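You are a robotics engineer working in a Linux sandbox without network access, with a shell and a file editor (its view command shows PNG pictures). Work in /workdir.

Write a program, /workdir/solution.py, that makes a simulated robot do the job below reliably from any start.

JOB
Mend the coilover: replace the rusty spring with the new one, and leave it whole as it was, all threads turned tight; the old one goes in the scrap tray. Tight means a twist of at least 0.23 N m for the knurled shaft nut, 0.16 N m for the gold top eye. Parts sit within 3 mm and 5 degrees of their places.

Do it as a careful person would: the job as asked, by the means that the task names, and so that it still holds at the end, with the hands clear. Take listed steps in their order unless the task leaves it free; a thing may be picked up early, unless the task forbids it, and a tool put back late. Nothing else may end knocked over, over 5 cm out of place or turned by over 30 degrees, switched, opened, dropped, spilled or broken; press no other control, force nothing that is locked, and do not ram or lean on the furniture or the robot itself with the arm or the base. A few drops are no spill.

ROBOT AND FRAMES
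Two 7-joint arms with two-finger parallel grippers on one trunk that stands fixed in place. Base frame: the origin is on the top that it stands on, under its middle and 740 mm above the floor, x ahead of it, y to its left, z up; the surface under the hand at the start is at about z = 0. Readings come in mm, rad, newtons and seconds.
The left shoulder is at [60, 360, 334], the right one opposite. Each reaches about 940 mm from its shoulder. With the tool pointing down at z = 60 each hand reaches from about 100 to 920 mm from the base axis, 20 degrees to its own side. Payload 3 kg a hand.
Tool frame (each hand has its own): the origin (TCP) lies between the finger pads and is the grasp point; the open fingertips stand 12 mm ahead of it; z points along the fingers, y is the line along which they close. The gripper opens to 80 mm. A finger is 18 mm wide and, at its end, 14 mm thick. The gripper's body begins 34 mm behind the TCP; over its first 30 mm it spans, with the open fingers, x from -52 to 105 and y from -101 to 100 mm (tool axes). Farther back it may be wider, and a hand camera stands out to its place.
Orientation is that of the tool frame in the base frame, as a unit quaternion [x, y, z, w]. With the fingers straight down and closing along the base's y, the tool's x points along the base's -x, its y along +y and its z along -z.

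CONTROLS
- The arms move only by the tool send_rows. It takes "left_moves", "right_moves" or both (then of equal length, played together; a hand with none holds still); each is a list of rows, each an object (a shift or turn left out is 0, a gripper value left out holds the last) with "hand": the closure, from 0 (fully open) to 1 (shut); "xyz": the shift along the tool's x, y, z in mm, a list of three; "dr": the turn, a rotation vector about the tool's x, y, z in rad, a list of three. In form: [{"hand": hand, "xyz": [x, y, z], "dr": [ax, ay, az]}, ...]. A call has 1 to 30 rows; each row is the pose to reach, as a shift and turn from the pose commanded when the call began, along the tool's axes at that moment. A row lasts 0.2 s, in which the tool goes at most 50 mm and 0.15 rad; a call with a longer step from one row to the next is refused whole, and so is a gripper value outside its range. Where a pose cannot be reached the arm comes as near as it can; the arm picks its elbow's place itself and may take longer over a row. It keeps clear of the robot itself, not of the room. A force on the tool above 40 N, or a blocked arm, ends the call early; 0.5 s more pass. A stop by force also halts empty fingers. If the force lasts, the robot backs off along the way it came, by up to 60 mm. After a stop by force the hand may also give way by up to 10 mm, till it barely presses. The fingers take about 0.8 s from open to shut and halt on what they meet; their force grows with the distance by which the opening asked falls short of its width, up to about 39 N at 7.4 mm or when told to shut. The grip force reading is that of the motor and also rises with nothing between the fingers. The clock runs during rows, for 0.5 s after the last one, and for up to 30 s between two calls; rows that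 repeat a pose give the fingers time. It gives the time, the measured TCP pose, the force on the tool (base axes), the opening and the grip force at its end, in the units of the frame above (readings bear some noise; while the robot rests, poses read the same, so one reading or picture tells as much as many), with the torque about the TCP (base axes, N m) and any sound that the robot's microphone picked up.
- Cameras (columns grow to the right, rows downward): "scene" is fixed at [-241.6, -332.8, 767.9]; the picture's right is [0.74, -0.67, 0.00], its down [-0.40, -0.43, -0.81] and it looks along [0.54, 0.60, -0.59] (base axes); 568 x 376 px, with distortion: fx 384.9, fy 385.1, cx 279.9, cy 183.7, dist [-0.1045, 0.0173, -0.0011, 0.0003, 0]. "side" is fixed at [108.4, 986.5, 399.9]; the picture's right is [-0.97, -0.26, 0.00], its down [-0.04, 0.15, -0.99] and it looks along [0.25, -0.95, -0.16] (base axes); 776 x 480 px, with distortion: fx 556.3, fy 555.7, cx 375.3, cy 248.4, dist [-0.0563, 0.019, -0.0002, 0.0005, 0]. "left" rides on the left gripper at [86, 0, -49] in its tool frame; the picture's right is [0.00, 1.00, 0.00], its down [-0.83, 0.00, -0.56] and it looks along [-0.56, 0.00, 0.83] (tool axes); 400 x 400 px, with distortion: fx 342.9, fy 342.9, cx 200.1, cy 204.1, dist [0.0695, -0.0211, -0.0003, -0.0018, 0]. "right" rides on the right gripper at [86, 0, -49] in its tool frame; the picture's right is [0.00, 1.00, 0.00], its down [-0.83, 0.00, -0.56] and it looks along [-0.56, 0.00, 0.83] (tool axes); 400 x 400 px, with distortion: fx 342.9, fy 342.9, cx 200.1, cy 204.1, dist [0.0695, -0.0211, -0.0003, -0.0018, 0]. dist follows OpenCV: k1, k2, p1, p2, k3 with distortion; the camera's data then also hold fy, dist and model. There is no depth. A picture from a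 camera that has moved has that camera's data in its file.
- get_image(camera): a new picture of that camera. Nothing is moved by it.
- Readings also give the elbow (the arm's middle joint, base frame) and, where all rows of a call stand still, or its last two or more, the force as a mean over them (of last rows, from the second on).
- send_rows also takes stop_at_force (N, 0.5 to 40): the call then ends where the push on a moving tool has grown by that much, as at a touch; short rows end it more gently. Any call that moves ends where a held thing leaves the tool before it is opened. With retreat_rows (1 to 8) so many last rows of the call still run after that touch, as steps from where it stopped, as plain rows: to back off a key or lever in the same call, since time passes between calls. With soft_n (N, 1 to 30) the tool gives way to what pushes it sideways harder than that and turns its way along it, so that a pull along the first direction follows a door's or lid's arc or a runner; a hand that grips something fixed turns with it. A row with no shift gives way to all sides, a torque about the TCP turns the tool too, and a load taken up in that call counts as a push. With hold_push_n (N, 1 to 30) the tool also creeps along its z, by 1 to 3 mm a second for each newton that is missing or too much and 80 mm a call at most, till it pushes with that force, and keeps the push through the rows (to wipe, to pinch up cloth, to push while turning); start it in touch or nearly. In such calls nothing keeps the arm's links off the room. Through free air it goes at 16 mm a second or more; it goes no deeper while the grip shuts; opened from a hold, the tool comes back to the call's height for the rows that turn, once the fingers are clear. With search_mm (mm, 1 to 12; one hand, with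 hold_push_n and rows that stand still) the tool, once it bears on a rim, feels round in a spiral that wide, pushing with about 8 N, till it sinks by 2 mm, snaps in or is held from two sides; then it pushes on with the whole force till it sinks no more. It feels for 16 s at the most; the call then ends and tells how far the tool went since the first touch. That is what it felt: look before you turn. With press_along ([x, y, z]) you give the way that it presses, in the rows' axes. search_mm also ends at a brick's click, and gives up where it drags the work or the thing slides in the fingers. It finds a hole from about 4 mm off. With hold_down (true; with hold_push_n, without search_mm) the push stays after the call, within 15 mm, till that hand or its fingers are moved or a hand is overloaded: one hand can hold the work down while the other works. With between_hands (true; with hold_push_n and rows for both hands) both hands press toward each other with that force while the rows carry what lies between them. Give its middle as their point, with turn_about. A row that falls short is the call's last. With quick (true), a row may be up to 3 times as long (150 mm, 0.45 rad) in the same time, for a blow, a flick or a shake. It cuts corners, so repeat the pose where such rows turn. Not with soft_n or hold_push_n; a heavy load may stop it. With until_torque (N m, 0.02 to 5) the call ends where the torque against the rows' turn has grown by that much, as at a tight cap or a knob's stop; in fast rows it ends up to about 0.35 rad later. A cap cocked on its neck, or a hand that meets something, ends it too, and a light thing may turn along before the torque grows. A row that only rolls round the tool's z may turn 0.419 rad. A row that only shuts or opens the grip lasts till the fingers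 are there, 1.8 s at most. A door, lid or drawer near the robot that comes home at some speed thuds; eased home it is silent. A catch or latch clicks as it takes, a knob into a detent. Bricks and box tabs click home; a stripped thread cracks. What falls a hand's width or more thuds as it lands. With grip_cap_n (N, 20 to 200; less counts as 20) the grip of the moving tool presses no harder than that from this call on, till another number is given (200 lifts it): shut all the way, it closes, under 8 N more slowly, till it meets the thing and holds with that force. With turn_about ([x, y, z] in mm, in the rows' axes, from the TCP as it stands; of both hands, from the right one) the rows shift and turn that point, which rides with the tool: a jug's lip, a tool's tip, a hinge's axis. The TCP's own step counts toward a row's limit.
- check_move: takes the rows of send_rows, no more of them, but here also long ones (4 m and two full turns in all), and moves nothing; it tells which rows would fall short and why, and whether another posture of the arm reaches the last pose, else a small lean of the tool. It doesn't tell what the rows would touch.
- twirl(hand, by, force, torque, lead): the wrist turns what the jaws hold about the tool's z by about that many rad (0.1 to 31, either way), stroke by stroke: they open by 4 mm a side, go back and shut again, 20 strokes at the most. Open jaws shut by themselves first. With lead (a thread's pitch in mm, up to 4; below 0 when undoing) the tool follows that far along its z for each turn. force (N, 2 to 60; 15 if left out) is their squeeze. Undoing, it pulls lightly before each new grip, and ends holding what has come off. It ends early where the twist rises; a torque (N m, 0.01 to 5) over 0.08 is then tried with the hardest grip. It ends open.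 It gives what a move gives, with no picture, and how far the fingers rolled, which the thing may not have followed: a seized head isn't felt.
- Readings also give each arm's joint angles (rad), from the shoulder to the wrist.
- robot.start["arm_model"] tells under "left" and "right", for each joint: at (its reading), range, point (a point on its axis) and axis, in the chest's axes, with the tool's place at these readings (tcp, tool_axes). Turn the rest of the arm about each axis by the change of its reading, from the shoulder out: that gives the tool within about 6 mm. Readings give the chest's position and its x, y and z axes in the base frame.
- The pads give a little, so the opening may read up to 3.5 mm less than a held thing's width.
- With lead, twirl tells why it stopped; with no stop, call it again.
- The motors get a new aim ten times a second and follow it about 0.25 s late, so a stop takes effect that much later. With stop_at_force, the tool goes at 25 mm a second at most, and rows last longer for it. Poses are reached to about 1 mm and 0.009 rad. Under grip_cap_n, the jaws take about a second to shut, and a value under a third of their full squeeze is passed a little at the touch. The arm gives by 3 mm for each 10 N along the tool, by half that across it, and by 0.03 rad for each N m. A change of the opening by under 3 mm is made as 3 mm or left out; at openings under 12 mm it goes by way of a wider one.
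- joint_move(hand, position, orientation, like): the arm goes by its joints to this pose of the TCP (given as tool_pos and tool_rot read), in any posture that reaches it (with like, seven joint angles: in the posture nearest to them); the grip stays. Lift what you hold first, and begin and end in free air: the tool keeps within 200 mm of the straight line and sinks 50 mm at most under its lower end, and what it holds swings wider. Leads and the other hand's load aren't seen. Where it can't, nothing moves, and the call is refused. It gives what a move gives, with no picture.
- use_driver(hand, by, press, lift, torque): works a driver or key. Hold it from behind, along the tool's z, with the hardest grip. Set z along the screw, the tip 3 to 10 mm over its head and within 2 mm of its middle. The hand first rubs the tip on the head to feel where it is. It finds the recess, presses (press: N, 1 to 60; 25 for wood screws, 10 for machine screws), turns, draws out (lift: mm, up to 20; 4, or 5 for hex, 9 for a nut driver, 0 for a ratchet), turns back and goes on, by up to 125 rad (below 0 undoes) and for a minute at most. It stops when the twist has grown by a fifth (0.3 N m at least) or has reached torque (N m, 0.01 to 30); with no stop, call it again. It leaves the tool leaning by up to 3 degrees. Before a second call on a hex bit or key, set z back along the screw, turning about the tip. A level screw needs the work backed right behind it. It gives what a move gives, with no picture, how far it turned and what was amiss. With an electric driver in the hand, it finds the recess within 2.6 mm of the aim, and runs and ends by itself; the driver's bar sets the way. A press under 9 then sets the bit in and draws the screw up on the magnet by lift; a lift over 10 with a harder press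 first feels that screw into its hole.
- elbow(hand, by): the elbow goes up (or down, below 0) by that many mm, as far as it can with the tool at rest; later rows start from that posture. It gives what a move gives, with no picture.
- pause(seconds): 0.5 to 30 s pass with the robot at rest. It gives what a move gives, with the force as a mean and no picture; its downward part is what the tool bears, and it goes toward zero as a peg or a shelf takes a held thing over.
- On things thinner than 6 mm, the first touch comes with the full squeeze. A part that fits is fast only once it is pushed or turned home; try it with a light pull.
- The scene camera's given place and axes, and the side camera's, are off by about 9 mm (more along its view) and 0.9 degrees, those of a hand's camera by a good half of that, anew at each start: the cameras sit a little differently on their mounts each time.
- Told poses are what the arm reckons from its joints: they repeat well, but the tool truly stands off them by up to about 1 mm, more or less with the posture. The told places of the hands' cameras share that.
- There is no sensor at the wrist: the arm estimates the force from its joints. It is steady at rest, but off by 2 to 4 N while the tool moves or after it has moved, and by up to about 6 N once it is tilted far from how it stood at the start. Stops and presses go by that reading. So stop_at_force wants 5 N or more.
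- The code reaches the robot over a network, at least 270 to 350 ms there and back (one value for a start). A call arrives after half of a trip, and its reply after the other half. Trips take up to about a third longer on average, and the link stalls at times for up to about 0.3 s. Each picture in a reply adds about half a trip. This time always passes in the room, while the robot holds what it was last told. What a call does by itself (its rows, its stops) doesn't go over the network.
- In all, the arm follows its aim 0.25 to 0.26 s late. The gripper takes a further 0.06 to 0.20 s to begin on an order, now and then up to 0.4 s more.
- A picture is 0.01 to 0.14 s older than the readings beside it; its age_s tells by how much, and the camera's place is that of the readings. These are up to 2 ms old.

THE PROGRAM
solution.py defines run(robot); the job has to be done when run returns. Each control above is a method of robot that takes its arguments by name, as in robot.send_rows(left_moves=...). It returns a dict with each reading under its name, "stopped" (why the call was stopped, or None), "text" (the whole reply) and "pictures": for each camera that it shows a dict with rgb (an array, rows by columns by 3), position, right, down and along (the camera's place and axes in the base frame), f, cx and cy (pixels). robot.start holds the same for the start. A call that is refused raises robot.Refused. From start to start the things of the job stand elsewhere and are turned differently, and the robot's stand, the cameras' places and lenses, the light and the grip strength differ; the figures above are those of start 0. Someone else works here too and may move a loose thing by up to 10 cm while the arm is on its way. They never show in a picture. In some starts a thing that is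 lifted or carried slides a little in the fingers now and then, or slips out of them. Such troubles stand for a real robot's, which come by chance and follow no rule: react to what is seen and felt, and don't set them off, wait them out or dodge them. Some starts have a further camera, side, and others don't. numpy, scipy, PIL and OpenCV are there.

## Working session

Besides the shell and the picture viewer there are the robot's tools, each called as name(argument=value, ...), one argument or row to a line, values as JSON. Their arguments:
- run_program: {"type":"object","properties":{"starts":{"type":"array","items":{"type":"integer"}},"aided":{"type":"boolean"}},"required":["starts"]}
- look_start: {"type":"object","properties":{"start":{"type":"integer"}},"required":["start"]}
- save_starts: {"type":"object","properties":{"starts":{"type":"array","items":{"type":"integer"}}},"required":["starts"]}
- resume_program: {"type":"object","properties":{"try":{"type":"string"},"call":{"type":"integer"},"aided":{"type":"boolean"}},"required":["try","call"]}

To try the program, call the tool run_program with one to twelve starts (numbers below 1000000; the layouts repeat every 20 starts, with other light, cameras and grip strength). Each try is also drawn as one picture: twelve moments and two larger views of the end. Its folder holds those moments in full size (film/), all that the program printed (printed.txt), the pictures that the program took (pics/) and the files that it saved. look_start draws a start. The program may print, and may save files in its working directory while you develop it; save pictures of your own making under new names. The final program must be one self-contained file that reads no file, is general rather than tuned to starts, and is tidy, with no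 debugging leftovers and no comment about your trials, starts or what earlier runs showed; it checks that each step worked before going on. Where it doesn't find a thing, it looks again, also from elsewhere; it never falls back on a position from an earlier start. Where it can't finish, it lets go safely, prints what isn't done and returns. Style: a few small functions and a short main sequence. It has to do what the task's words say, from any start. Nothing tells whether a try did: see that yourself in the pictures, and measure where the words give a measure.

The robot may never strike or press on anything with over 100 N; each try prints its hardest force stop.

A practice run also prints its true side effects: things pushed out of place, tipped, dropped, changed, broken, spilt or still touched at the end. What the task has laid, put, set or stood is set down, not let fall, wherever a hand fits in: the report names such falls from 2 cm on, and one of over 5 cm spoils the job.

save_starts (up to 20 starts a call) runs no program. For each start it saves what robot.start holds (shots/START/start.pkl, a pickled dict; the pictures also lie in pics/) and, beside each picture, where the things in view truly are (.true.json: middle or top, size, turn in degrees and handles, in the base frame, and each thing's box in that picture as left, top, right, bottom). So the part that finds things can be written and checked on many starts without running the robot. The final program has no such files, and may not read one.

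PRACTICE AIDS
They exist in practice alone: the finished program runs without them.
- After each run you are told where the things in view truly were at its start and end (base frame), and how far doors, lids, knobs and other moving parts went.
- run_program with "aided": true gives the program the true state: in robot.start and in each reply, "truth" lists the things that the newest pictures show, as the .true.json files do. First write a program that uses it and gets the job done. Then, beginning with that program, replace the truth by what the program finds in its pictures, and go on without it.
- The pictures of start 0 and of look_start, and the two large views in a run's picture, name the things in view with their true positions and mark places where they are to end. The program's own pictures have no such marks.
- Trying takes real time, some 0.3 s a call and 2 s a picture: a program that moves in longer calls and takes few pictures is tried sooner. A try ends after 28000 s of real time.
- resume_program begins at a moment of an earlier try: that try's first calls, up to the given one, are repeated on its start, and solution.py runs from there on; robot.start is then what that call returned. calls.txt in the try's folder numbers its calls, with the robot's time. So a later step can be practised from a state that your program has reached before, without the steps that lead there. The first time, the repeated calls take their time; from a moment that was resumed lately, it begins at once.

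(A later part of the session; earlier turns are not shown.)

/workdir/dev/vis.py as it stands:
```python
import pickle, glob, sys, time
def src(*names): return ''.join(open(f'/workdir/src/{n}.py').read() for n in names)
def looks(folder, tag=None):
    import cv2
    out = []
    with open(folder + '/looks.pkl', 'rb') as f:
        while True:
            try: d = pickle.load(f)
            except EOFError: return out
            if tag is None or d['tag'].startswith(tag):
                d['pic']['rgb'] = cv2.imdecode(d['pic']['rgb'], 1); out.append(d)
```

```bash
cd /workdir && cat src/e_job.py
```

```text
class Thread:
    """The right hand's work on the nut or the eye, in half turns about the damper's axis."""

    def __init__(self, arm, bench, part):
        self.arm, self.bench, self.part = arm, bench, part

    def feel_axis(self):
        """Jaws that shut on a fixed part draw the hand to its middle, which corrects the axis as seen."""
        across = self.arm.rot[:, 1] * (1 - UP)
        self.bench.axis = self.bench.axis + 0.6 * across * (across @ (self.arm.pos - self.bench.axis))

    def regrip(self, yaw, undone):
        """Takes a new hold on the part, which is undone by that many rad."""
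        arm, part = self.arm, self.part
        arm.open(opening_for(part) - 8)
        arm.roll(np.radians((heading_of(arm.rot[:, 0]) - 90) % 360 + 90 - yaw))
        lift = part.pitch * np.clip(undone / (2 * np.pi), 0, part.turns)
        arm.move(self.bench.damper_spot(part) + (part.height / 2 + part.hold + lift) * UP, frame(yaw))
        arm.close()

    def lifts(self):
        """Pulls lightly on what is held: whether it comes along."""
        before = self.arm.pos[2]
        self.arm.send([dict(xyz=[0, 0, -5])])
        if self.arm.pos[2] > before + 2.8:
            return True
        self.arm.send([dict(xyz=[0, 0, 5])])
        return False

    def undo(self):
        self.feel_axis()
        self.arm.roll(-np.pi / 2, self.part.pitch)
        for stroke in range(2 * self.part.turns + 10):
            if self.lifts():
                return
            self.regrip(180, (stroke + 0.5) * np.pi)
            self.feel_axis()
            self.arm.roll(-np.pi, self.part.pitch)
        raise GiveUp(f'the {self.part.name} does not come off')

    def start(self):
        self.arm.roll(np.pi / 2, self.part.pitch)
        if self.lifts():
            raise Retry('the thread did not catch')

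    def run_down(self):
        """Turns the started part to just short of its seat."""
        undone = (self.part.turns - 0.25) * 2 * np.pi
        while undone > 0.41:
            self.regrip(360, undone)
            angle = min(np.pi, undone - 0.4)
            if self.arm.roll(angle, self.part.pitch, until_torque=0.7):
                raise Retry('the thread binds before its end')
            undone -= angle

    def tighten(self):
        """Turns on in small steps, until the part stands and pries the jaws open with twist to spare."""
        arm, widths, twists = self.arm, [], []
        for _ in range(36):
            arm.roll(0.07)
            widths.append(arm.width)
            twists.append(arm.read('moment')[2])
            pried = widths[-1] - min(widths)
            if pried > self.part.pry and np.ptp(twists) > self.part.twist + 0.15:
                return
            if pried > 4:
                break
        raise Retry('it does not come tight')


class Job:
    """The steps of the repair."""

    def __init__(self, robot):
        self.right, self.left = Arm(robot, 'right'), Arm(robot, 'left')
        self.arm, self.bench = self.right, None
        self.tight, self.seen, self.setbacks = set(), set(), 0

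    def use(self, arm):
        """Sends the other arm out of the way."""
        (self.left if arm is self.right else self.right).rest()
        self.arm = arm

    def overviews(self):
        """Sets of pictures of the whole table from high above, each from other places."""
        for x in (280, 380, 220, 330):
            self.use(self.right)
            views = []
            for y in (-230, 0, 230):
                self.right.reach(np.array([x, y, 480.]), frame(180, 22))
                views.append(self.right.view())
            yield views

    def sight(self, *searches):
        """The poses of things that stand on the table, from the first overview that shows them all."""
        for views in self.overviews():
            fits = [fit_fixture(views, *search) for search in searches]
            if min(map(score_of, fits)) > FAIR_FIT:
                return [fit.pose for fit in fits]
        raise GiveUp('the things of the job are not all in sight')

    def survey(self):
        """Finds damper, tray, leaflet and new spring, and plans where to work."""
        plate, = self.sight(PLATE)
        axis = self.calibrate(plate.middle)
        tray, leaflet, spring = self.sight(TRAY, LEAFLET, SPARE)
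        self.bench = Bench(self.right, self.left, axis, tray, leaflet)
        self.bench.poses[NEW] = spring
        self.right.fixtures = self.left.fixtures = self.bench.fixtures()
        self.bench.plan_tower()

    def calibrate(self, axis):
        """Looks at the perch from all round: that gives the error of the camera's mount, and the damper's axis."""
        def misses(guess):
            for view in views:
                view.mount(guess[:6])
            errors = [view.local(np.r_[guess[6:], height]) - point for view, point in zip(views, seen)]
            across_sight = [error - 0.95 * point * (error @ point) / (point @ point) for error, point in zip(errors, seen)]
            return np.r_[np.ravel(across_sight), guess[:3] / 15, guess[3:6] / 0.03]

        arm, views, shape, height = self.right, [], shape_of(PERCH), PERCH.level + PERCH.height / 2
        for yaw, x, y, z in ((180, 0, 45, 340), (180, 0, 0, 270), (360, 0, 0, 270), (360, 0, -45, 340),
                             (270, -25, -35, 285), (270, -25, 35, 285), (270, 20, 0, 270), (270, 0, 0, 270)):
            arm.reach(axis + z * UP - frame(yaw) @ [x, y, 0], frame(yaw))
            views.append(arm.view())
        for span in ((24, 24, 9), (3, 3, 3)):
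            starts = [best_of([view], shape, lattice(axis + height * UP, span, 3), np.eye(3), 2) for view in views]
            seen = [view.local(refine([view], shape, start.pose, (1.5, 1.5, 2), (0, 0, 0)).pose.middle)
                    for view, start in zip(views, starts)]
            best = least_squares(misses, np.r_[np.zeros(6), axis[:2]], loss='soft_l1', f_scale=0.4).x
            residue, axis = np.median(abs(misses(best))), np.r_[best[6:], 0]
        if residue > 1:
            raise GiveUp('the top of the coilover cannot be made out')
        arm.camera_error = best[:6]
        return axis

    def look(self, part, guess, goal):
        """Takes two close pictures, far apart, of where the part is guessed to be; after a setback from elsewhere."""
        ways = list(islice(self.bench.viewpoints(part, guess, goal), 20))
        if not ways:
            return None
        cameras = np.array([pos + rot @ CAMERA for pos, rot in ways])
        first = 7 * self.setbacks % len(ways)
        self.use(self.right)
        views = []
        for index in (first, np.linalg.norm(cameras - cameras[first], axis=1).argmax()):
            self.right.reach(*ways[index])
            views.append(self.right.view())
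        fit = locate(views, part, guess, self.bench)
        return fit.pose if fit.score > GOOD_FIT else None

    def guesses(self, part):
        """Where the part was last known to be, and then wherever something like it shows on the table."""
        yield self.bench.poses[part]
        self.seen.clear()
        for views in self.overviews():
            for fit in distinct(resting_fits(views, part, self.bench, lattice(TABLE, ROLLING_SPAN, 6)), 3, 45):
                yield fit.pose

    def find(self, part, goal):
        for guess in self.guesses(part):
            for _ in range(3):
                pose = self.look(part, guess, goal)
                if not pose:
                    break
                if np.linalg.norm(pose.middle - guess.middle) < 15:
                    self.bench.poses[part] = pose
                    return pose
                guess = pose
        raise GiveUp(f'the {part.name} cannot be found')

    def arrived(self, part, pose, goal):
        bench = self.bench
        if goal == 'damper':
            miss = pose.middle - set_down(part, bench.damper_spot(part), pose.rot).middle
            return upright(pose) and np.linalg.norm(miss) < 3.5 and (not part.pitch or part in self.tight)
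        if goal == 'tower':
            return bench.on_tower(part, pose)
        if goal == 'table':
            return level(pose) and bench.is_free(part, pose.middle, bench.posts(part), -8)
        if apart(pose.middle, bench.tray.middle) < 70:
            bench.tray, = self.sight(TRAY)
        return bench.in_tray(part, pose)

    def bring(self, part, goal):
        """Gets the part to the 'damper', the 'tower', the 'tray' or the 'table', and sees it there."""
        below = TOWER[part][0] if part in TOWER and goal in ('tower', 'damper') else None
        for _ in range(30):
            try:
                pose = self.find(part, goal)
                if self.arrived(part, pose, goal):
                    self.setbacks = 0
                    return self.seen.add(part)
                if below and below not in self.seen and apart(pose.middle, self.bench.tower) > 40:
                    self.bring(below, 'tower')
                elif not self.advance(part, pose, goal):
                    self.free(part)
            except Retry as trouble:
                print(f'{part.name}: {trouble}')
                self.seen.clear()
                self.setbacks += 1
                self.let_go()
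        raise GiveUp(f'the {part.name} did not get to the {goal}')

    def advance(self, part, pose, goal, *gaps):
        """Makes the next carry towards the goal; tells whether there was one to make."""
        carry = self.bench.plan(part, pose, goal, *gaps)
        if carry:
            self.carry(part, pose, carry)
        return bool(carry)

    def set_aside(self, part, *gaps):
        return self.advance(part, self.find(part, 'table'), 'table', *gaps)

    def free(self, part):
        """Gets out a part that is hemmed in: by moving its neighbours, or else by easing the fingers in beside it."""
        self.seen.clear()
        if not (any(self.set_aside(other) and self.set_aside(part) for other in self.bench.neighbours(part))
                or self.set_aside(part, [-7]) or self.set_aside(part, [-14])):
            self.right.shunned, self.left.shunned = [], []
            raise Retry('there is no way to take it from where it lies')

    def carry(self, part, pose, carry):
        """Takes the part and sets it down; if that cannot be done, it goes back to where it was."""
        bench, arm = self.bench, carry.arm
        if bench.on_damper(pose) and part not in TOWER:
            pose = Pose(np.r_[bench.axis[:2], pose.middle[2]], pose.rot)
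        elif bench.on_damper(pose) and part is COUPLER and bench.side_axis is None:
            bench.side_axis = pose.middle
        self.use(arm)
        self.pick(part, pose, carry.rot)
        pos, end = put_point(part, pose, carry)
        threading = part.pitch and bench.on_damper(end) and not upside_down(end)
        try:
            self.put(part, end, pos, carry.put_rot)
            if threading:
                Thread(arm, bench, part).start()
        except Retry:
            if arm.holding:
                self.put(part, pose, grasp_point(part, pose, carry.rot), carry.rot)
                if threading and part is NUT and self.setbacks % 2:  # its ends look alike, but only one takes the thread
                    bench.poses[part] = Pose(pose.middle, pose.rot * [1, -1, -1])
            elif apart(arm.pos, end.middle) < apart(arm.pos, pose.middle):
                bench.poses[part] = end
            raise
        bench.poses[part] = set_down(part, carry.spot, levelled(part, end.rot, 60))
        if threading:
            Thread(arm, bench, part).run_down()
            Thread(arm, bench, part).tighten()
            self.tight.add(part)
        arm.open(opening_for(part))

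    def pick(self, part, pose, rot):
        """Grips the part and lifts it clear, off its thread and the shaft if it is on the damper."""
        arm, grasp = self.arm, grasp_point(part, pose, rot)
        arm.open(opening_for(part))
        arm.reach(grasp, rot, max(70, SHAFT_TOP - grasp[2]) if self.setbacks else 70)
        if not arm.lower(grasp[2] + 2, 0.5):
            arm.fail(grasp, rot, 'something is in the way of the fingers')
        arm.close()
        if abs(arm.width + 1 - width_of(part, pose, rot)) > 4.5:
            arm.fail(grasp, rot, 'the fingers did not get it squarely')
        self.tight.discard(part)
        if self.bench.on_damper(pose):
            if part.pitch and not upside_down(pose):
                Thread(arm, self.bench, part).undo()
            arm.move(np.r_[arm.pos[:2], grasp[2] + SHAFT_TOP + 16 + part.height / 2 - pose.middle[2]], step=6)
        elif part is MAIN and clearance([(*place(pose, [0, 0, -40]), 15)], arm.fixtures) < 0:  # partly under the leaflet
            arm.move(arm.pos + 45 * pose.rot[:, 2] + 4 * UP, step=6)

    def put(self, part, end, pos, rot):
        """Brings the held part down on its place, over the shaft if that is on the damper."""
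        arm, mounting = self.arm, self.bench.on_damper(end)
        hang = pos[2] - end.middle[2] + extent(part, end.rot, -UP)
        height = max(TRAVEL_HEIGHT, SHAFT_TOP + 20 + hang)
        arm.rise(height)
        arm.reach(pos, rot, SHAFT_TOP + 12 + hang - pos[2] if mounting else 30, height)
        if not arm.holding:
            raise Retry('it slipped out of the fingers')
        seated = max(pos[2] + mounting * part.pitch * part.turns, lowest(rot, CORNERS) + 1)
        if (not arm.lower(seated, 2.5) or part is NUT) and mounting and part.bore:
            arm.send([{}] * 3, hold_push_n=8, search_mm=5, press_along=list(arm.rot.T @ -UP))
            arm.lower(seated, 2.5)
        if arm.pos[2] > seated + 7:
            raise Retry('it does not go down to its place')

    def let_go(self):
        self.arm.open()
        self.arm.send([dict(xyz=list(self.arm.rot.T @ (rise * UP))) for rise in (15, 30, 45, 60)])


def run(robot):
    job = Job(robot)
    try:
        job.survey()
        for part in (NEW, EYE, NUT, PERCH, WASHER, SEAT):
            job.bring(part, 'table')
        for part in (MAIN, COUPLER, RUSTY):
            job.bring(part, 'tower')
        job.bring(RUSTY, 'tray')
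        for part in (NEW, COUPLER, MAIN, SEAT, WASHER, PERCH, NUT, EYE):
            job.bring(part, 'damper')
        print('The coilover is mended.')
    except GiveUp as reason:
        print(f'Not done: {reason}.')
    job.let_go()
```

```bash
cd /workdir; cat build.sh; ls dev; cat dev/log.py dev/sub.py dev/show.sh dev/c.sh; cat dev/t_m2.py dev/t_main.py dev/t_plan.py; ls runs | tail -30; nproc
```

```text
#!/bin/bash
cd /workdir; cat src/*.py "$@" > solution.py; python3 -m py_compile solution.py
aid0.py
aid1.py
base.py
c.sh
cams.pkl
drop.py
e1.py
e10.py
e11.py
e12.py
e13.py
e14.py
e15.py
e16.py
e2.py
e20.py
e3.py
e4.py
e5.py
e6.py
e7.py
e8.py
e9.py
flip.py
k1.py
k2.py
kin.py
log.py
mont.py
show.sh
stats.py
sub.py
t_bad.py
t_bundle.py
t_calib.py
t_chk.py
t_col.py
t_d1.py
t_d2.py
t_d3.py
t_d4.py
t_drop.py
t_fallen.py
t_flip.py
t_lay.py
t_loc.py
t_m2.py
t_m3.py
t_main.py
t_ortho.py
t_ortho2.py
t_over.py
t_over2.py
t_plan.py
t_rh.py
t_search.py
t_self.py
t_show.py
t_slide.py
t_survey.py
t_top.py
t_w2.py
t_w3.py
t_w4.py
t_wall.py
t_why.py
trace.py
tv.py
vis.py
x1.py
x2.py
x3.py

import json, os, sys, pickle, time, traceback
np.set_printoptions(precision=1, suppress=True, linewidth=200)
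_out = sys.stdout; sys.stdout = open('log.txt', 'w', buffering=1)
TRUTH = {}; TAG = ['survey']; JOB = []
def dump(d):
    with open('looks.pkl', 'ab') as f: pickle.dump(d, f)
def _view(arm):
    r = arm.robot.get_image(camera=arm.side)
    T = {t['name']: t for t in r.get('truth', [])}; TRUTH.update(T)
    pic = dict(r['pictures'][arm.side]); pic['rgb'] = cv2.imencode('.png', pic['rgb'])[1]
    b = JOB[0].bench if JOB else None
    st = b and dict(axis=b.axis, side_axis=b.side_axis, tray=tuple(b.tray), leaflet=tuple(b.leaflet), tower=b.tower, tower_side=b.tower_side, damper_side=b.damper_side, side_room=b.side_room, poses={p.name: tuple(q) for p, q in b.poses.items()})
    dump(dict(tag=TAG[0], guess=TAG[1:], pic=pic, truth=T, pos=arm.pos, rot=arm.rot, side=arm.side, err=arm.camera_error, clock=arm.reply['clock'], bench=st))
    return View(r['pictures'][arm.side], arm.camera_error)
Arm.view = _view
def desc(rot): return '%d/%d' % (round(np.degrees(np.arctan2(-rot[0, 1], rot[1, 1])) + 180) % 360, round(np.degrees(np.arctan2(rot[2, 0], -rot[2, 2]))))
def short(part): return part.name.split()[-1] if 'spring' != part.name.split()[-1] else part.name.split()[-2]
def _st(a): return 't%d %s%s %s w%.1f F%s' % (a.reply['clock'], a.side[0], desc(a.rot), a.pos, a.width, a.read('wrist_force'))
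def _dev(a):
    q = a.postures(a.pos, a.rot)
    if not q: return 'noIK'
    P, Q = a.skeleton(a.read('joint angles'))[2], a.skeleton(q[1])[2]
    return 'dev %d %d' % (np.linalg.norm(P[5] - Q[5]), np.linalg.norm(P[3] - Q[3]))
def _tru(arm, part): return [(t['centre'], t['yaw'], t['tilt']) for t in arm.reply.get('truth', []) if t['name'] == part.name]
def _wrap(cls, name, show):
    f = getattr(cls, name)
    def g(self, *a, **k):
        try: r = f(self, *a, **k)
        except GiveUp as e:
            show(self, a, 'RAISED %s' % e); raise
        show(self, a, r); return r
    setattr(cls, name, g)
_init = Job.__init__
def init(self, robot): _init(self, robot); JOB.append(self)
Job.__init__ = init
_look = Job.look
def look(self, part, guess, goal):
    TRUTH.pop(part.name, None); TAG[:] = ['look ' + part.name, tuple(guess)]
    try: return _look(self, part, guess, goal)
    finally: TAG[:] = ['search ' + part.name]
Job.look = look
_locate = locate
def locate(views, part, guess, bench):
    fit = _locate(views, part, guess, bench); t = TRUTH.get(part.name); p = fit.pose
    tilt = tilt_of(p.rot[:, 2]); tilt = min(tilt, 180 - tilt) if part is NUT else tilt; err = p.middle - t['centre'] if t else None
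    tt = t and (t['tilt'] if part in (EYE, PERCH, SEAT) else min(t['tilt'], 180 - t['tilt']))
    bad = fit.score > GOOD_FIT and (t and (abs(err).max() > 3 or abs(tilt - tt) > 8)) or t and fit.score <= GOOD_FIT
    print('look', short(part), 't%d' % JOB[0].arm.reply['clock'], JOB[0].arm.side[0] + desc(JOB[0].arm.rot), '%.2f' % fit.score, p.middle, 'tilt %d' % tilt, 'err', err, t and 'tt %d' % t['tilt'],
          'dh %d' % ((heading_of(p.rot[:, 0]) - t['yaw'] + 90) % 180 - 90) if t and part is EYE else '', 'BAD' if bad else '')
    return fit
_wrap(Bench, 'plan', lambda b, a, r: print('  plan', short(a[0]), a[2], a[3:], r if r is None or isinstance(r, str) else f'{r.arm.side[0]}{desc(r.rot)} > {r.spot} {desc(r.put_rot)}'))
for _n in ('pick', 'put'):
    _wrap(Job, _n, lambda j, a, r, n=_n: print('  ', n, r or '', _st(j.arm), _tru(j.arm, a[0]), _dev(j.arm)))
for _n in ('undo', 'start', 'run_down', 'tighten'):
    _wrap(Thread, _n, lambda j, a, r, n=_n: print('  ', n, r or '', _st(j.arm), 'M', round(j.arm.read('moment')[2], 2), _tru(j.arm, j.part), 'axis', j.bench.axis[:2]))
_send = Arm.send
def send(self, rows, **o):
    try: return _send(self, rows, **o)
    finally:
        st = self.reply['stopped']; snd = [l[:90] for l in self.reply['text'].split('\n') if 'sound' in l or 'heard' in l]
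        if snd or (st and 'as much as was asked' not in st): print('      STOP t%d' % self.reply['clock'], self.pos, (st or '')[:110], snd)
Arm.send = send
_fail = Arm.fail
def fail(self, pos, rot, *why):
    if not why: print('      FAIL', pos, desc(rot), 'at', _st(self), self.read('joint angles'), str(sys.exc_info()[1])[:200])
    _fail(self, pos, rot, *why)
Arm.fail = fail
_roll = Arm.roll
def roll(self, angle, *a, **k):
    r = _roll(self, angle, *a, **k)
    if angle == 0.07: print('%s:%.1f:%.2f' % (desc(self.rot)[:-2], self.width, self.read('moment')[2]), end=' ')
    return r
Arm.roll = roll
_survey = Job.survey
def survey(self):
    _survey(self); b = self.bench; g = lambda n, k='centre': np.array(TRUTH.get(n, {}).get(k, [0, 0])[:2])
    print('survey t%d' % self.arm.reply['clock'], b.axis[:2], 'err', b.axis[:2] - g('gold top eye'), 'tray', b.tray.middle[:2] - g('scrap tray'), 'new', b.poses[NEW].middle[:2] - g('new spring'), 'leaf', place(b.leaflet, [96, 0, 0])[:2] - g('leaflet'), 'side', desc(b.damper_side), 'tower', b.tower[:2], desc(b.tower_side), 'cam', self.right.camera_error[:3], np.degrees(self.right.camera_error[3:]))
Job.survey = survey
_run = run
def run(robot):
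    try: _run(robot)
    except Exception:
        traceback.print_exc(file=sys.stdout); print('CRASH', traceback.format_exc()[-200:], file=_out)
    L = open('log.txt').read(); print('cpu %d' % time.process_time(), 'slips', L.count('left the tool'), 'BAD', L.count('BAD'), 'FAIL', L.count('FAIL'), L.strip().split('\n')[-1][:100], file=_out)
_jm = Arm.joint_move
def jm(self, pos, rot, joints):
    clear = self.sweeps_clear(self.read('joint angles'), joints); ok = _jm(self, pos, rot, joints)
    if not ok or self.reply['stopped']: print('      JOINT', self.side[0], 'clear', clear, pos, desc(rot), 'from', desc(self.rot), (self.reply['stopped'] or '')[:80])
    return ok
Arm.joint_move = jm
def sub(f, a, b, n=1):
    s = open(f).read(); assert s.count(a) >= 1, (f, a); open(f, 'w').write(s.replace(a, b) if n == 0 else s.replace(a, b, n))
def between(f, a, b, new):
    s = open(f).read(); i = s.index(a); j = s.index(b, i) if b else len(s); open(f, 'w').write(s[:i] + new + s[j:])
A, B, C, D, J = ('/workdir/src/%s.py' % n for n in ('a_parts', 'b_view', 'c_arm', 'd_bench', 'e_job'))
#!/bin/bash
# show.sh RUN N LINES [WIDTH]: condensed log from the n-th INJECT
awk -v n=$2 '/INJECT|left the tool/{c++} c>=n' /workdir/runs/$1/log.txt | grep -v "^[a-z ]*: \|sank and\|^  File\|^    [a-z_~^]" | sed 's/ F\[[^]]*\]//; s/\.0,/,/g; s/\.0\]/]/g; s/  */ /g; s/\[ /[/g; s/ \]/]/g; s/stopped in row//' | cut -c1-${4:-135} | head -$3
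#!/bin/bash
grep -v "sank and\|^  File\|^    [a-z_~^]" | sed 's/ F\[[^]]*\]//; s/\.0,/,/g; s/\.0\]/]/g; s/  */ /g; s/\[ /[/g; s/ \]/]/g; s/stopped in row//; s/; the commanded pose is now[a-z ]*//' | cut -c1-${1:-190}
from t_bad import *
ims = []
for clock, part, W, g, B, t, a in cases('../runs/' + sys.argv[1]):
    if any(abs(clock - float(x)) < 1.5 for x in sys.argv[2:]):
        f = locate(W, part, g, B); sh = shape_of(part); c = np.array(t['centre'], float)
        tf = max((refine(W, sh, Pose(c, attitude(h, 90)), (2, 2, 0), (0, 0, 8)) for h in range(0, 180, 15)), key=score_of); po = B.posts(part)
        R = resting_fits(W, part, B, lattice(g.middle, (75, 75, 0), 5))
        print(int(clock), 'guess', g.middle, 'fit %.2f' % f.score, f.pose.middle, round(tilt_of(f.pose.rot[:, 2])), 'true', c, t['tilt'], '%.2f' % tf.score, tf.pose.middle, 'plaus %.2f' % plausible(part, tf, B, po).score, 'room %d' % clearance([(*c, 0)], po), [('%.2f' % r.score, r.pose.middle[:2].round()) for r in distinct(R, 3, 20, 40)])
        ims += [draw(v, [(sh, f.pose)], 1.2, 130) for k, v in enumerate(W)]
sheet(ims, 4)
from t_bad import *
from multiprocessing import Pool
NAME = sys.argv[1]
def work(run):
    o = []
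    for n, (clock, part, W, g, B, t, a) in enumerate(c for c in cases(run) if NAME in c[1].name):
        if n > 13: break
        f = locate(W, part, g, B); e = t and np.linalg.norm(f.pose.middle - t['centre'])
        o.append('%.2f%s' % (f.score, '' if t and e < 4.5 else '(%d:%s)' % (clock, t and int(e))))
    return run[8:] + ' ' + ' '.join(o)
if __name__ == '__main__':
    with Pool(2) as p: print('\n'.join(p.map(work, [r for pat in sys.argv[2:] for r in sorted(glob.glob('../runs/' + pat))], 1)))
from tv import *
np.set_printoptions(precision=0)
class Rb: pass
START = pickle.load(open('/workdir/shots/0/start.pkl', 'rb'))
def make(ax, tray, tyaw, leaf, lyaw, new):
    r = Rb(); r.start = START; h = attitude(lyaw + 90)
    R, L = Arm(r, 'right'), Arm(r, 'left'); b = Bench(R, L, np.r_[ax, 0], Pose(np.r_[tray, 0], attitude(tyaw)), Pose(np.r_[leaf, 0] - 86 * h[:, 0], h))
    b.poses[NEW] = Pose(np.r_[new, 13], np.eye(3)); R.fixtures = L.fixtures = b.fixtures()
    return b, R, L
LEAF = {0: ([600, 330], -90), 1: ([510, 125], -80), 6: ([570, 300], -90), 9: ([544, 363], -83), 18: ([642, 110], -99)}
def bench(i):
    if i >= 20:
        g = np.random.default_rng(i); ax = np.array([g.choice([218, 268, 318, 368], p=[.1, .25, .25, .4]), g.choice([-30, 20, 70, 120, 170, 220], p=[.1, .15, .35, .2, .12, .08])], float)
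        while True:
            a, d = np.radians(g.uniform(70, 200)), g.choice([g.uniform(92, 180), g.uniform(92, 310)]); new = ax + d * np.array([np.cos(a), np.sin(a)])
            leaf, ly = ax + (g.uniform(165, 290), g.uniform(55, 295)), g.uniform(-104, -76); tray = ax + (g.uniform(-60, 200), g.uniform(-360, -184))
            out = make(ax, tray, g.uniform(-125, -50), leaf, ly, new); b = out[0]
            if 620 < leaf[0] + 96 + 210 * abs(np.cos(np.radians(ly))) and clearance([(*new, 0, 26)], b.posts(NEW)) > 12 and apart(tray, (60, -360)) > 215 and tray[1] > -300 and new[0] > 60: return out
    T = layout(i); lf = T.get('leaflet') or dict(centre=LEAF[i][0], yaw=LEAF[i][1])
    return make(np.array(T['gold top eye']['centre'][:2]), T['scrap']['top'][:2], T['scrap']['yaw'], lf['centre'][:2], lf['yaw'], T['new spring']['centre'][:2])
def desc(rot): return '%d/%d' % (round(np.degrees(np.arctan2(-rot[0, 1], rot[1, 1])) + 180) % 360, round(np.degrees(np.arctan2(rot[2, 0], -rot[2, 2]))))
def sim(b, R, L, p, goal):
    out = ''
    for k in range(6):
        pose = b.poses[p]; po = b.posts(p)
        if {'table': lambda: level(pose) and b.is_free(p, pose.middle, po, -8), 'tower': lambda: b.on_tower(p, pose), 'tray': lambda: b.in_tray(p, pose), 'damper': lambda: b.on_damper(pose) and upright(pose)}[goal](): return out
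        c = b.plan(p, pose, goal)
        if not c: raise GiveUp('none for %s %s' % (p.name, goal))
        pos, end = put_point(p, pose, c)
        b.poses[p] = set_down(p, c.spot, levelled(p, end.rot, 60)); out += f' {c.arm.side[0]}{desc(c.rot)}>{desc(c.put_rot)}'
    return out + ' LOOP'
STEPS = [(p, 'table') for p in (NEW, EYE, NUT, PERCH, WASHER, SEAT)] + [(p, 'tower') for p in (MAIN, COUPLER, RUSTY)] + [(RUSTY, 'tray')] + [(p, 'damper') for p in (NEW, COUPLER, MAIN, SEAT, WASHER, PERCH, NUT, EYE)]
def work(i):
    t = time.time(); b, R, L = bench(i)
    try:
        b.plan_tower(); out = [sim(b, R, L, p, g) for p, g in STEPS]
        return f'{i} {b.axis[:2]} {desc(b.damper_side)[:-3]} tower {b.tower[:2]} {desc(b.tower_side)[:-3]} | {out[0]} | {out[9]} | {out[10].rsplit(" ", 1)[0]} | carries {"".join(out).count(">")} %.0fs' % (time.time() - t)
    except GiveUp as e: return f'{i} {b.axis[:2]} {e}'
if __name__ == '__main__':
    from multiprocessing import Pool
    with Pool(2) as p:
        for o in p.imap(work, range(int(sys.argv[1]), int(sys.argv[2]))): print(o, flush=True)
040_start221
040_start222
040_start223
040_start229
040_start232
040_start233
040_start234
040_start235
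040_start236
040_start237
040_start238
040_start239
041_start223
041_start232
041_start233
041_start234
041_start235
041_start236
042_start234
042_start235
042_start240
042_start244
042_start245
042_start246
042_start247
042_start248
042_start250
042_start251
042_start254
042_start255
2
```

```bash
cd /workdir && cat runs/042_start244/log.txt | dev/c.sh 170 | awk '/left the tool/{c++} c>=1' | head -90; cat dev/t_bad.py dev/tv.py
```

```text
 STOP t629 [220.6 97.2 100.]  6 (right hand): the held thing left the tool[]
 put RAISED it slipped out of the fingers t629 r90/72 [220.6 97.2 100.] w34.0 [([293, 164, 27], -60, 90)] dev 0 1
yellow main spring: it slipped out of the fingers
look main t637 r90/72 0.44 [277.1 155.6 40.] tilt 0 err [-4.9 -25.4 14.] tt 90 BAD
look main t657 r165/0 0.35 [303.2 189.5 25.7] tilt 90 err [21.2 8.5 -0.3] tt 90 BAD
look main t675 r30/0 0.35 [287.1 207.2 25.7] tilt 89 err [5.1 26.2 -0.3] tt 90 BAD
look main t706 r30/0 0.30 [286.3 210.9 25.7] tilt 89 err [4.3 29.9 -0.3] tt 90 BAD
look main t727 r30/0 0.30 [304.5 197.9 25.7] tilt 90 err [22.5 16.9 -0.3] tt 90 BAD
look main t748 r30/0 0.51 [305.8 188.3 25.7] tilt 90 err [23.8 7.3 -0.3] tt 90 BAD
look main t769 r30/0 0.35 [286.8 207.3 25.7] tilt 89 err [4.8 26.3 -0.3] tt 90 BAD
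look main t790 r30/0 0.54 [252.9 160.4 25.7] tilt 90 err [-29.1 -20.6 -0.3] tt 90 BAD
look main t821 r30/0 0.29 [289.6 212.2 25.7] tilt 89 err [7.6 31.2 -0.3] tt 90 BAD
look main t842 r30/0 0.27 [257.5 171.9 40.] tilt 0 err [-24.5 -9.1 14.] tt 90 BAD
look main t863 r30/0 0.53 [311.4 197.6 25.7] tilt 90 err [29.4 16.6 -0.3] tt 90 BAD
look main t885 r30/0 0.31 [287.8 211.4 25.7] tilt 89 err [5.8 30.4 -0.3] tt 90 BAD
look main t906 r30/0 0.51 [258.6 162.8 25.7] tilt 90 err [-23.4 -18.2 -0.3] tt 90 BAD
look main t938 r30/0 0.29 [286.6 210.7 25.7] tilt 89 err [4.6 29.7 -0.3] tt 90 BAD
look main t958 r30/0 0.48 [274.6 178.3 49.7] tilt 84 err [-7.4 -2.7 23.7] tt 90 BAD
look main t979 r30/0 0.47 [276.3 179.7 49.7] tilt 84 err [-5.7 -1.3 23.7] tt 90 BAD
 plan main tower () r216/-15 > [540 -60 0] 60/69
 pick RAISED the fingers did not get it squarely t1003 r216/-15 [252.3 164.5 62.9] w0.0 [([286, 188, 26], -68, 89)] dev 1 1
yellow main spring: the fingers did not get it squarely
look main t1026 r195/0 0.45 [280.2 187.3 49.7] tilt 84 err [-5.8 -0.7 23.7] tt 90 BAD
 plan main tower () r28/35 > [200 240 0] 285/-49
 pick RAISED the fingers did not get it squarely t1050 r29/35 [251.6 173.4 60.9] w0.0 [([278, 191, 26], -67, 90)] dev 0 3
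yellow main spring: the fingers did not get it squarely
look main t1071 r75/0 0.40 [298.2 196. 25.7] tilt 90 err [20.2 5. -0.3] tt 90 BAD
look main t1093 r75/0 0.30 [310.7 200.4 25.7] tilt 90 err [32.7 9.4 -0.3] tt 90 BAD
look main t1126 r60/0 0.36 [289.7 202.5 25.7] tilt 90 err [11.7 11.5 -0.3] tt 90 BAD
 plan main tower () r31/-15 > [520 -60 0] 0/75
 pick RAISED the fingers did not get it squarely t1164 r31/-15 [315.5 217.6 29.5] w0.0 [([271, 151, 26], -83, 90)] dev 9 32
yellow main spring: the fingers did not get it squarely
look main t1184 r165/0 0.66 [273.6 128.1 25.7] tilt 90 err [-0.4 0.1 -0.3] tt 90 
look main t1202 r0/0 0.60 [273.2 128.3 25.7] tilt 90 err [-0.8 0.3 -0.3] tt 90 
 plan main tower () r187/-15 > [520 -60 0] 0/75
 pick t1230 r187/-15 [242.6 124.1 29.5] w51.0 [([274, 128, 26], -83, 90)] dev 0 2
 put t1245 r1/75 [515.5 -59.9 71.] w51.0 [([520, -60, 40], 46, 180)] dev 0 2
look main t1264 r150/0 0.71 [518.9 -59.9 40.] tilt 0 err None None 
 plan main tower () r270/0 > [220 100 0] 270/0
 pick t1284 r270/0 [518.6 -59.8 71.5] w51.0 [([519, -60, 40], 46, 180)] dev 1 1
 put t1294 r270/0 [220.3 99.8 71.9] w51.0 [([221, 100, 40], 46, 180)] dev 13 31
look main t1306 r90/72 0.75 [219.7 98.3 40.] tilt 0 err None None 
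look coupler t1315 r90/72 0.49 [367.2 69.1 80.] tilt 0 err None None 
 plan coupler tower () r90/72 > [219.7 98.3 76.] 90/72
 pick t1333 r90/72 [367.7 65.4 236.9] w54.8 [] dev 0 0
 put t1341 r90/72 [220.7 95.3 89.3] w54.8 [([221, 100, 84], -90, 0)] dev 0 2
look coupler t1345 r90/72 0.69 [219.4 98.3 84.] tilt 0 err None None 
look rusty t1354 r90/72 0.40 [367.3 68. 63.] tilt 0 err None None 
 plan rusty tower () r90/72 > [219.4 98.3 88.] 90/72
 pick t1372 r90/72 [367.8 64.3 249.8] w48.9 [] dev 1 0
 put t1379 r90/72 [219.8 94.7 113.6] w48.9 [([220, 100, 101], -90, 0)] dev 0 1
look rusty t1383 r90/72 0.56 [218.9 97.6 101.] tilt 0 err [-1.1 -2.4 0.] tt 0 
look rusty t1401 r75/0 0.61 [218.9 100. 101.] tilt 0 err [-1.1 -0. 0.] tt 0 
 plan rusty tray () r270/0 > [474.3 -255. 4.] 240/0
 pick t1418 r270/0 [219.2 100.1 108.4] w49.4 [([219, 100, 101], -90, 0)] dev 4 11
 put t1429 r240/0 [475.1 -253.7 24.4] w49.4 [([475, -254, 17], -120, 0)] dev 24 35
look rusty t1446 r105/0 0.43 [473.5 -254.6 17.] tilt 0 err [-1.5 -0.6 0.] tt 0 
look new t1474 r60/0 0.65 [359.2 289.6 13.] tilt 0 err [-0.8 -0.4 0.] tt 0 
 plan new damper () r270/0 > [219.4 98.3 88.] 270/0
 pick t1492 r270/0 [360.6 288.6 20.1] w52.1 [([360, 290, 13], -143, 0)] dev 2 6
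 put t1501 r270/0 [219.3 97.9 108.1] w52.1 [([219, 99, 101], -143, 0)] dev 1 4
look new t1513 r90/71 0.70 [218.7 97.5 101.] tilt 0 err [-0.3 -1.5 0.] tt 0 
 plan new damper () r90/72 > [367.2 69.1 50.] 90/72
 pick t1524 r90/72 [217.8 94.4 114.1] w51.0 [([218, 99, 101], -143, 0)] dev 0 1
 STOP t1526 [218. 94.2 275.6]  5 (right hand): the held thing left the tool['heard: thud']
 put RAISED it slipped out of the fingers t1526 r90/72 [218. 94.2 275.6] w40.8 [([231, 99, 103], -133, 8)] dev 0 1
new spring: it slipped out of the fingers
look new t1535 r90/72 0.58 [230.6 97.8 101.] tilt 0 err [-0.4 -1.2 -2.] tt 8 
 plan new damper () r90/72 > [367.2 69.1 50.] 90/72
 pick t1547 r90/72 [231. 94.5 113.6] w49.7 [([230, 99, 103], -133, 8)] dev 0 2
 put t1569 r90/72 [369.3 63.7 74.4] w49.4 [] dev 1 5
look new t1575 r90/72 0.51 [367.5 67.9 63.] tilt 0 err None None 
look coupler t1584 r90/72 0.69 [218.9 98. 84.] tilt 0 err None None 
 plan coupler damper () r90/72 > [367.2 69.1 72.] 90/72
 pick t1596 r90/72 [218.8 94.4 89.1] w54.5 [([219, 99, 84], -85, 0)] dev 0 0
 put t1611 r90/72 [368.2 65. 85.] w54.5 [] dev 1 8
look coupler t1615 r90/72 0.53 [367. 68.3 80.] tilt 0 err None None 
look main t1624 r90/72 0.74 [218.1 97.8 40.] tilt 0 err None None 
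 plan main damper () r90/72 > [367.2 69.1 84.] 90/72
 pick t1636 r90/72 [218.2 93.6 69.9] w51.0 [([218, 100, 40], 44, 180)] dev 0 3
 put t1650 r90/72 [367. 65.3 153.7] w51.0 [([367, 71, 124], 45, 180)] dev 1 5
look main t1654 r90/72 0.70 [367.2 69. 124.] tilt 0 err [-0.8 -2. 0.] tt 180 
look seat t1675 r90/20 0.97 [318.3 -79. 6.] tilt 0 err [-0.7 0. 0.] tt 0 
 plan seat damper () r255/0 > [367.8 69.9 160.] 270/0
 FAIL [318. -99. 360.] 90/20 at t1681 r90/20 [317.9 -99.2 129.5] w75.9 [2. -1. -1.7 2.8 -1.5 0.7 -3.1] None
 pick RAISED the arm did not get there t1681 r90/20 [317.9 -99.2 129.5] w75.9 [([319, -79, 6], -105, 0)] dev 38 204
white spring seat: the arm did not get there
 FAIL [318. -99.1 360.] 90/20 at t1684 r90/20 [318. -99.1 129.3] w79.9 [2. -1. -1.7 2.8 -1.5 0.7 -3.1] None
white spring seat: the arm did not get there
 FAIL [318. -99.1 360.] 90/20 at t1687 r90/20 [318. -99.1 129.3] w79.9 [2. -1. -1.7 2.8 -1.5 0.7 -3.1] None
from t_plan import *
np.set_printoptions(precision=1)
def rebuild(l, i):
    B, R, L = bench(i); s = l['bench']
    B.axis, B.side_axis, B.tower, B.tray, B.leaflet = s['axis'], s['side_axis'], s['tower'], Pose(*s['tray']), Pose(*s['leaflet'])
    B.damper_side = s.get('damper_side', SIDES[0]); B.tower_side, B.side_room = s.get('tower_side'), s.get('side_room')
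    B.poses = {PARTS[n]: Pose(*q) for n, q in s['poses'].items()}
    return B
def cases(run):
    Ls = looks(run, 'look'); i = int(run.split('start')[1]) % 20; k = 0
    while k + 1 < len(Ls):
        a, b = Ls[k:k + 2]
        if a['tag'] != b['tag'] or not np.allclose(a['guess'][0][0], b['guess'][0][0]): k += 1; continue
        k += 2; B = rebuild(a, i); part = PARTS[a['tag'][5:]]; g = Pose(*a['guess'][0])
        if np.allclose(g.middle, B.poses[part].middle): g = B.poses[part]
        yield b['clock'], part, [View(l['pic'], l['err']) for l in (a, b)], g, B, a['truth'].get(part.name) or b['truth'].get(part.name), a
if __name__ == '__main__':
    ims = []
    for clock, part, W, g, B, t, a in cases(sys.argv[1]):
        if any(abs(clock - float(x)) < 1.5 for x in sys.argv[2:]):
            f = locate(W, part, g, B); sh = shape_of(part)
            tf = t and refine(W, sh, Pose(np.array(t['centre'], float), attitude(t['yaw']) if t['tilt'] < 5 else f.pose.rot), (1, 1, 0), (0, 0, 3))
            print(int(clock), part.name, 'guess', g.middle, round(tilt_of(g.rot[:, 2])), 'fit %.2f' % f.score, f.pose.middle, round(tilt_of(f.pose.rot[:, 2])), 'true', t and (t['centre'], t['yaw'], t['tilt'], round(tf.score, 2)))
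            ims += [draw(v, [(sh, f.pose)], 1.5 + k * .5, 150) for k, v in enumerate(W)]
    sheet(ims, 4)
from vis import *
import json, warnings
warnings.simplefilter('ignore')
exec(src('a_parts', 'b_view', 'c_arm', 'd_bench', 'e_job'))
np.set_printoptions(precision=1, suppress=True, linewidth=220)
PARTS = {p.name: p for p in (EYE, NUT, PERCH, WASHER, SEAT, MAIN, COUPLER, RUSTY, NEW)}
def layout(i):
    T = {}
    for f in glob.glob(f'/workdir/shots/{i}/pics/*.true.json'):
        for t in json.load(open(f))['things']: T.setdefault(t['name'], t)
    return T
def draw(v, items, k=1.0, half=None):
    im = np.clip(v.picture['rgb'][..., ::-1] * (115 / np.median(v.picture['rgb'])), 0, 255).astype(np.uint8)
    im = cv2.resize(im, None, fx=k, fy=k, interpolation=cv2.INTER_CUBIC)
    for sh, pose in items:
        e = turned(sh.edges, pose.rot, pose.middle); s = v.origin - e[:, 0]
        for q in v.project(e[np.maximum((s * e[:, 2]).sum(1), (s * e[:, 3]).sum(1)) > 0, 0]): cv2.circle(im, tuple(int(round(((c + .5) * k - .5) * 8)) for c in q), 6, (0, 255, 0), -1, cv2.LINE_AA, 3)
    if half:
        c = np.clip(v.project(items[0][1].middle) * k, half, 400 * k - half).astype(int); im = im[c[1] - half:c[1] + half, c[0] - half:c[0] + half].copy()
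    return im
def sheet(ims, cols):
    while len(ims) % cols: ims.append(np.zeros_like(ims[0]))
    cv2.imwrite('/workdir/m.png', np.vstack([np.hstack(ims[k:k + cols]) for k in range(0, len(ims), cols)]))
def calib(V, ax, fixed=False):
    sh = shape_of(PERCH); axis = ax
    def misses(g):
        for v in V: v.mount(g[:6])
        off = [(np.r_[g[6:], (PERCH.level + 6)] - v.origin) @ v.axes - q for v, q in zip(V, seen)]
        return np.r_[np.ravel([d - 0.95 * q * (d @ q) / (q @ q) for d, q in zip(off, seen)]), g[:3] / 15, g[3:6] / 0.03, (g[6:] - ax[:2]) * (3 if fixed else 0)]
    for span in ((24, 24, 9), (3, 3, 3)):
        M = lattice(axis + (PERCH.level + 6) * UP, span, 3)
        seen = [(refine([v], sh, best_of([v], sh, M, np.eye(3), 2).pose, (1.5, 1.5, 2), (0, 0, 0))[1].middle - v.origin) @ v.axes for v in V]
        r = least_squares(misses, np.r_[np.zeros(6), axis[:2]], loss='soft_l1', f_scale=0.4); axis = np.r_[r.x[6:], 0]
    return r.x, misses(r.x)[:3 * len(V)]
FINE = 0.8
```

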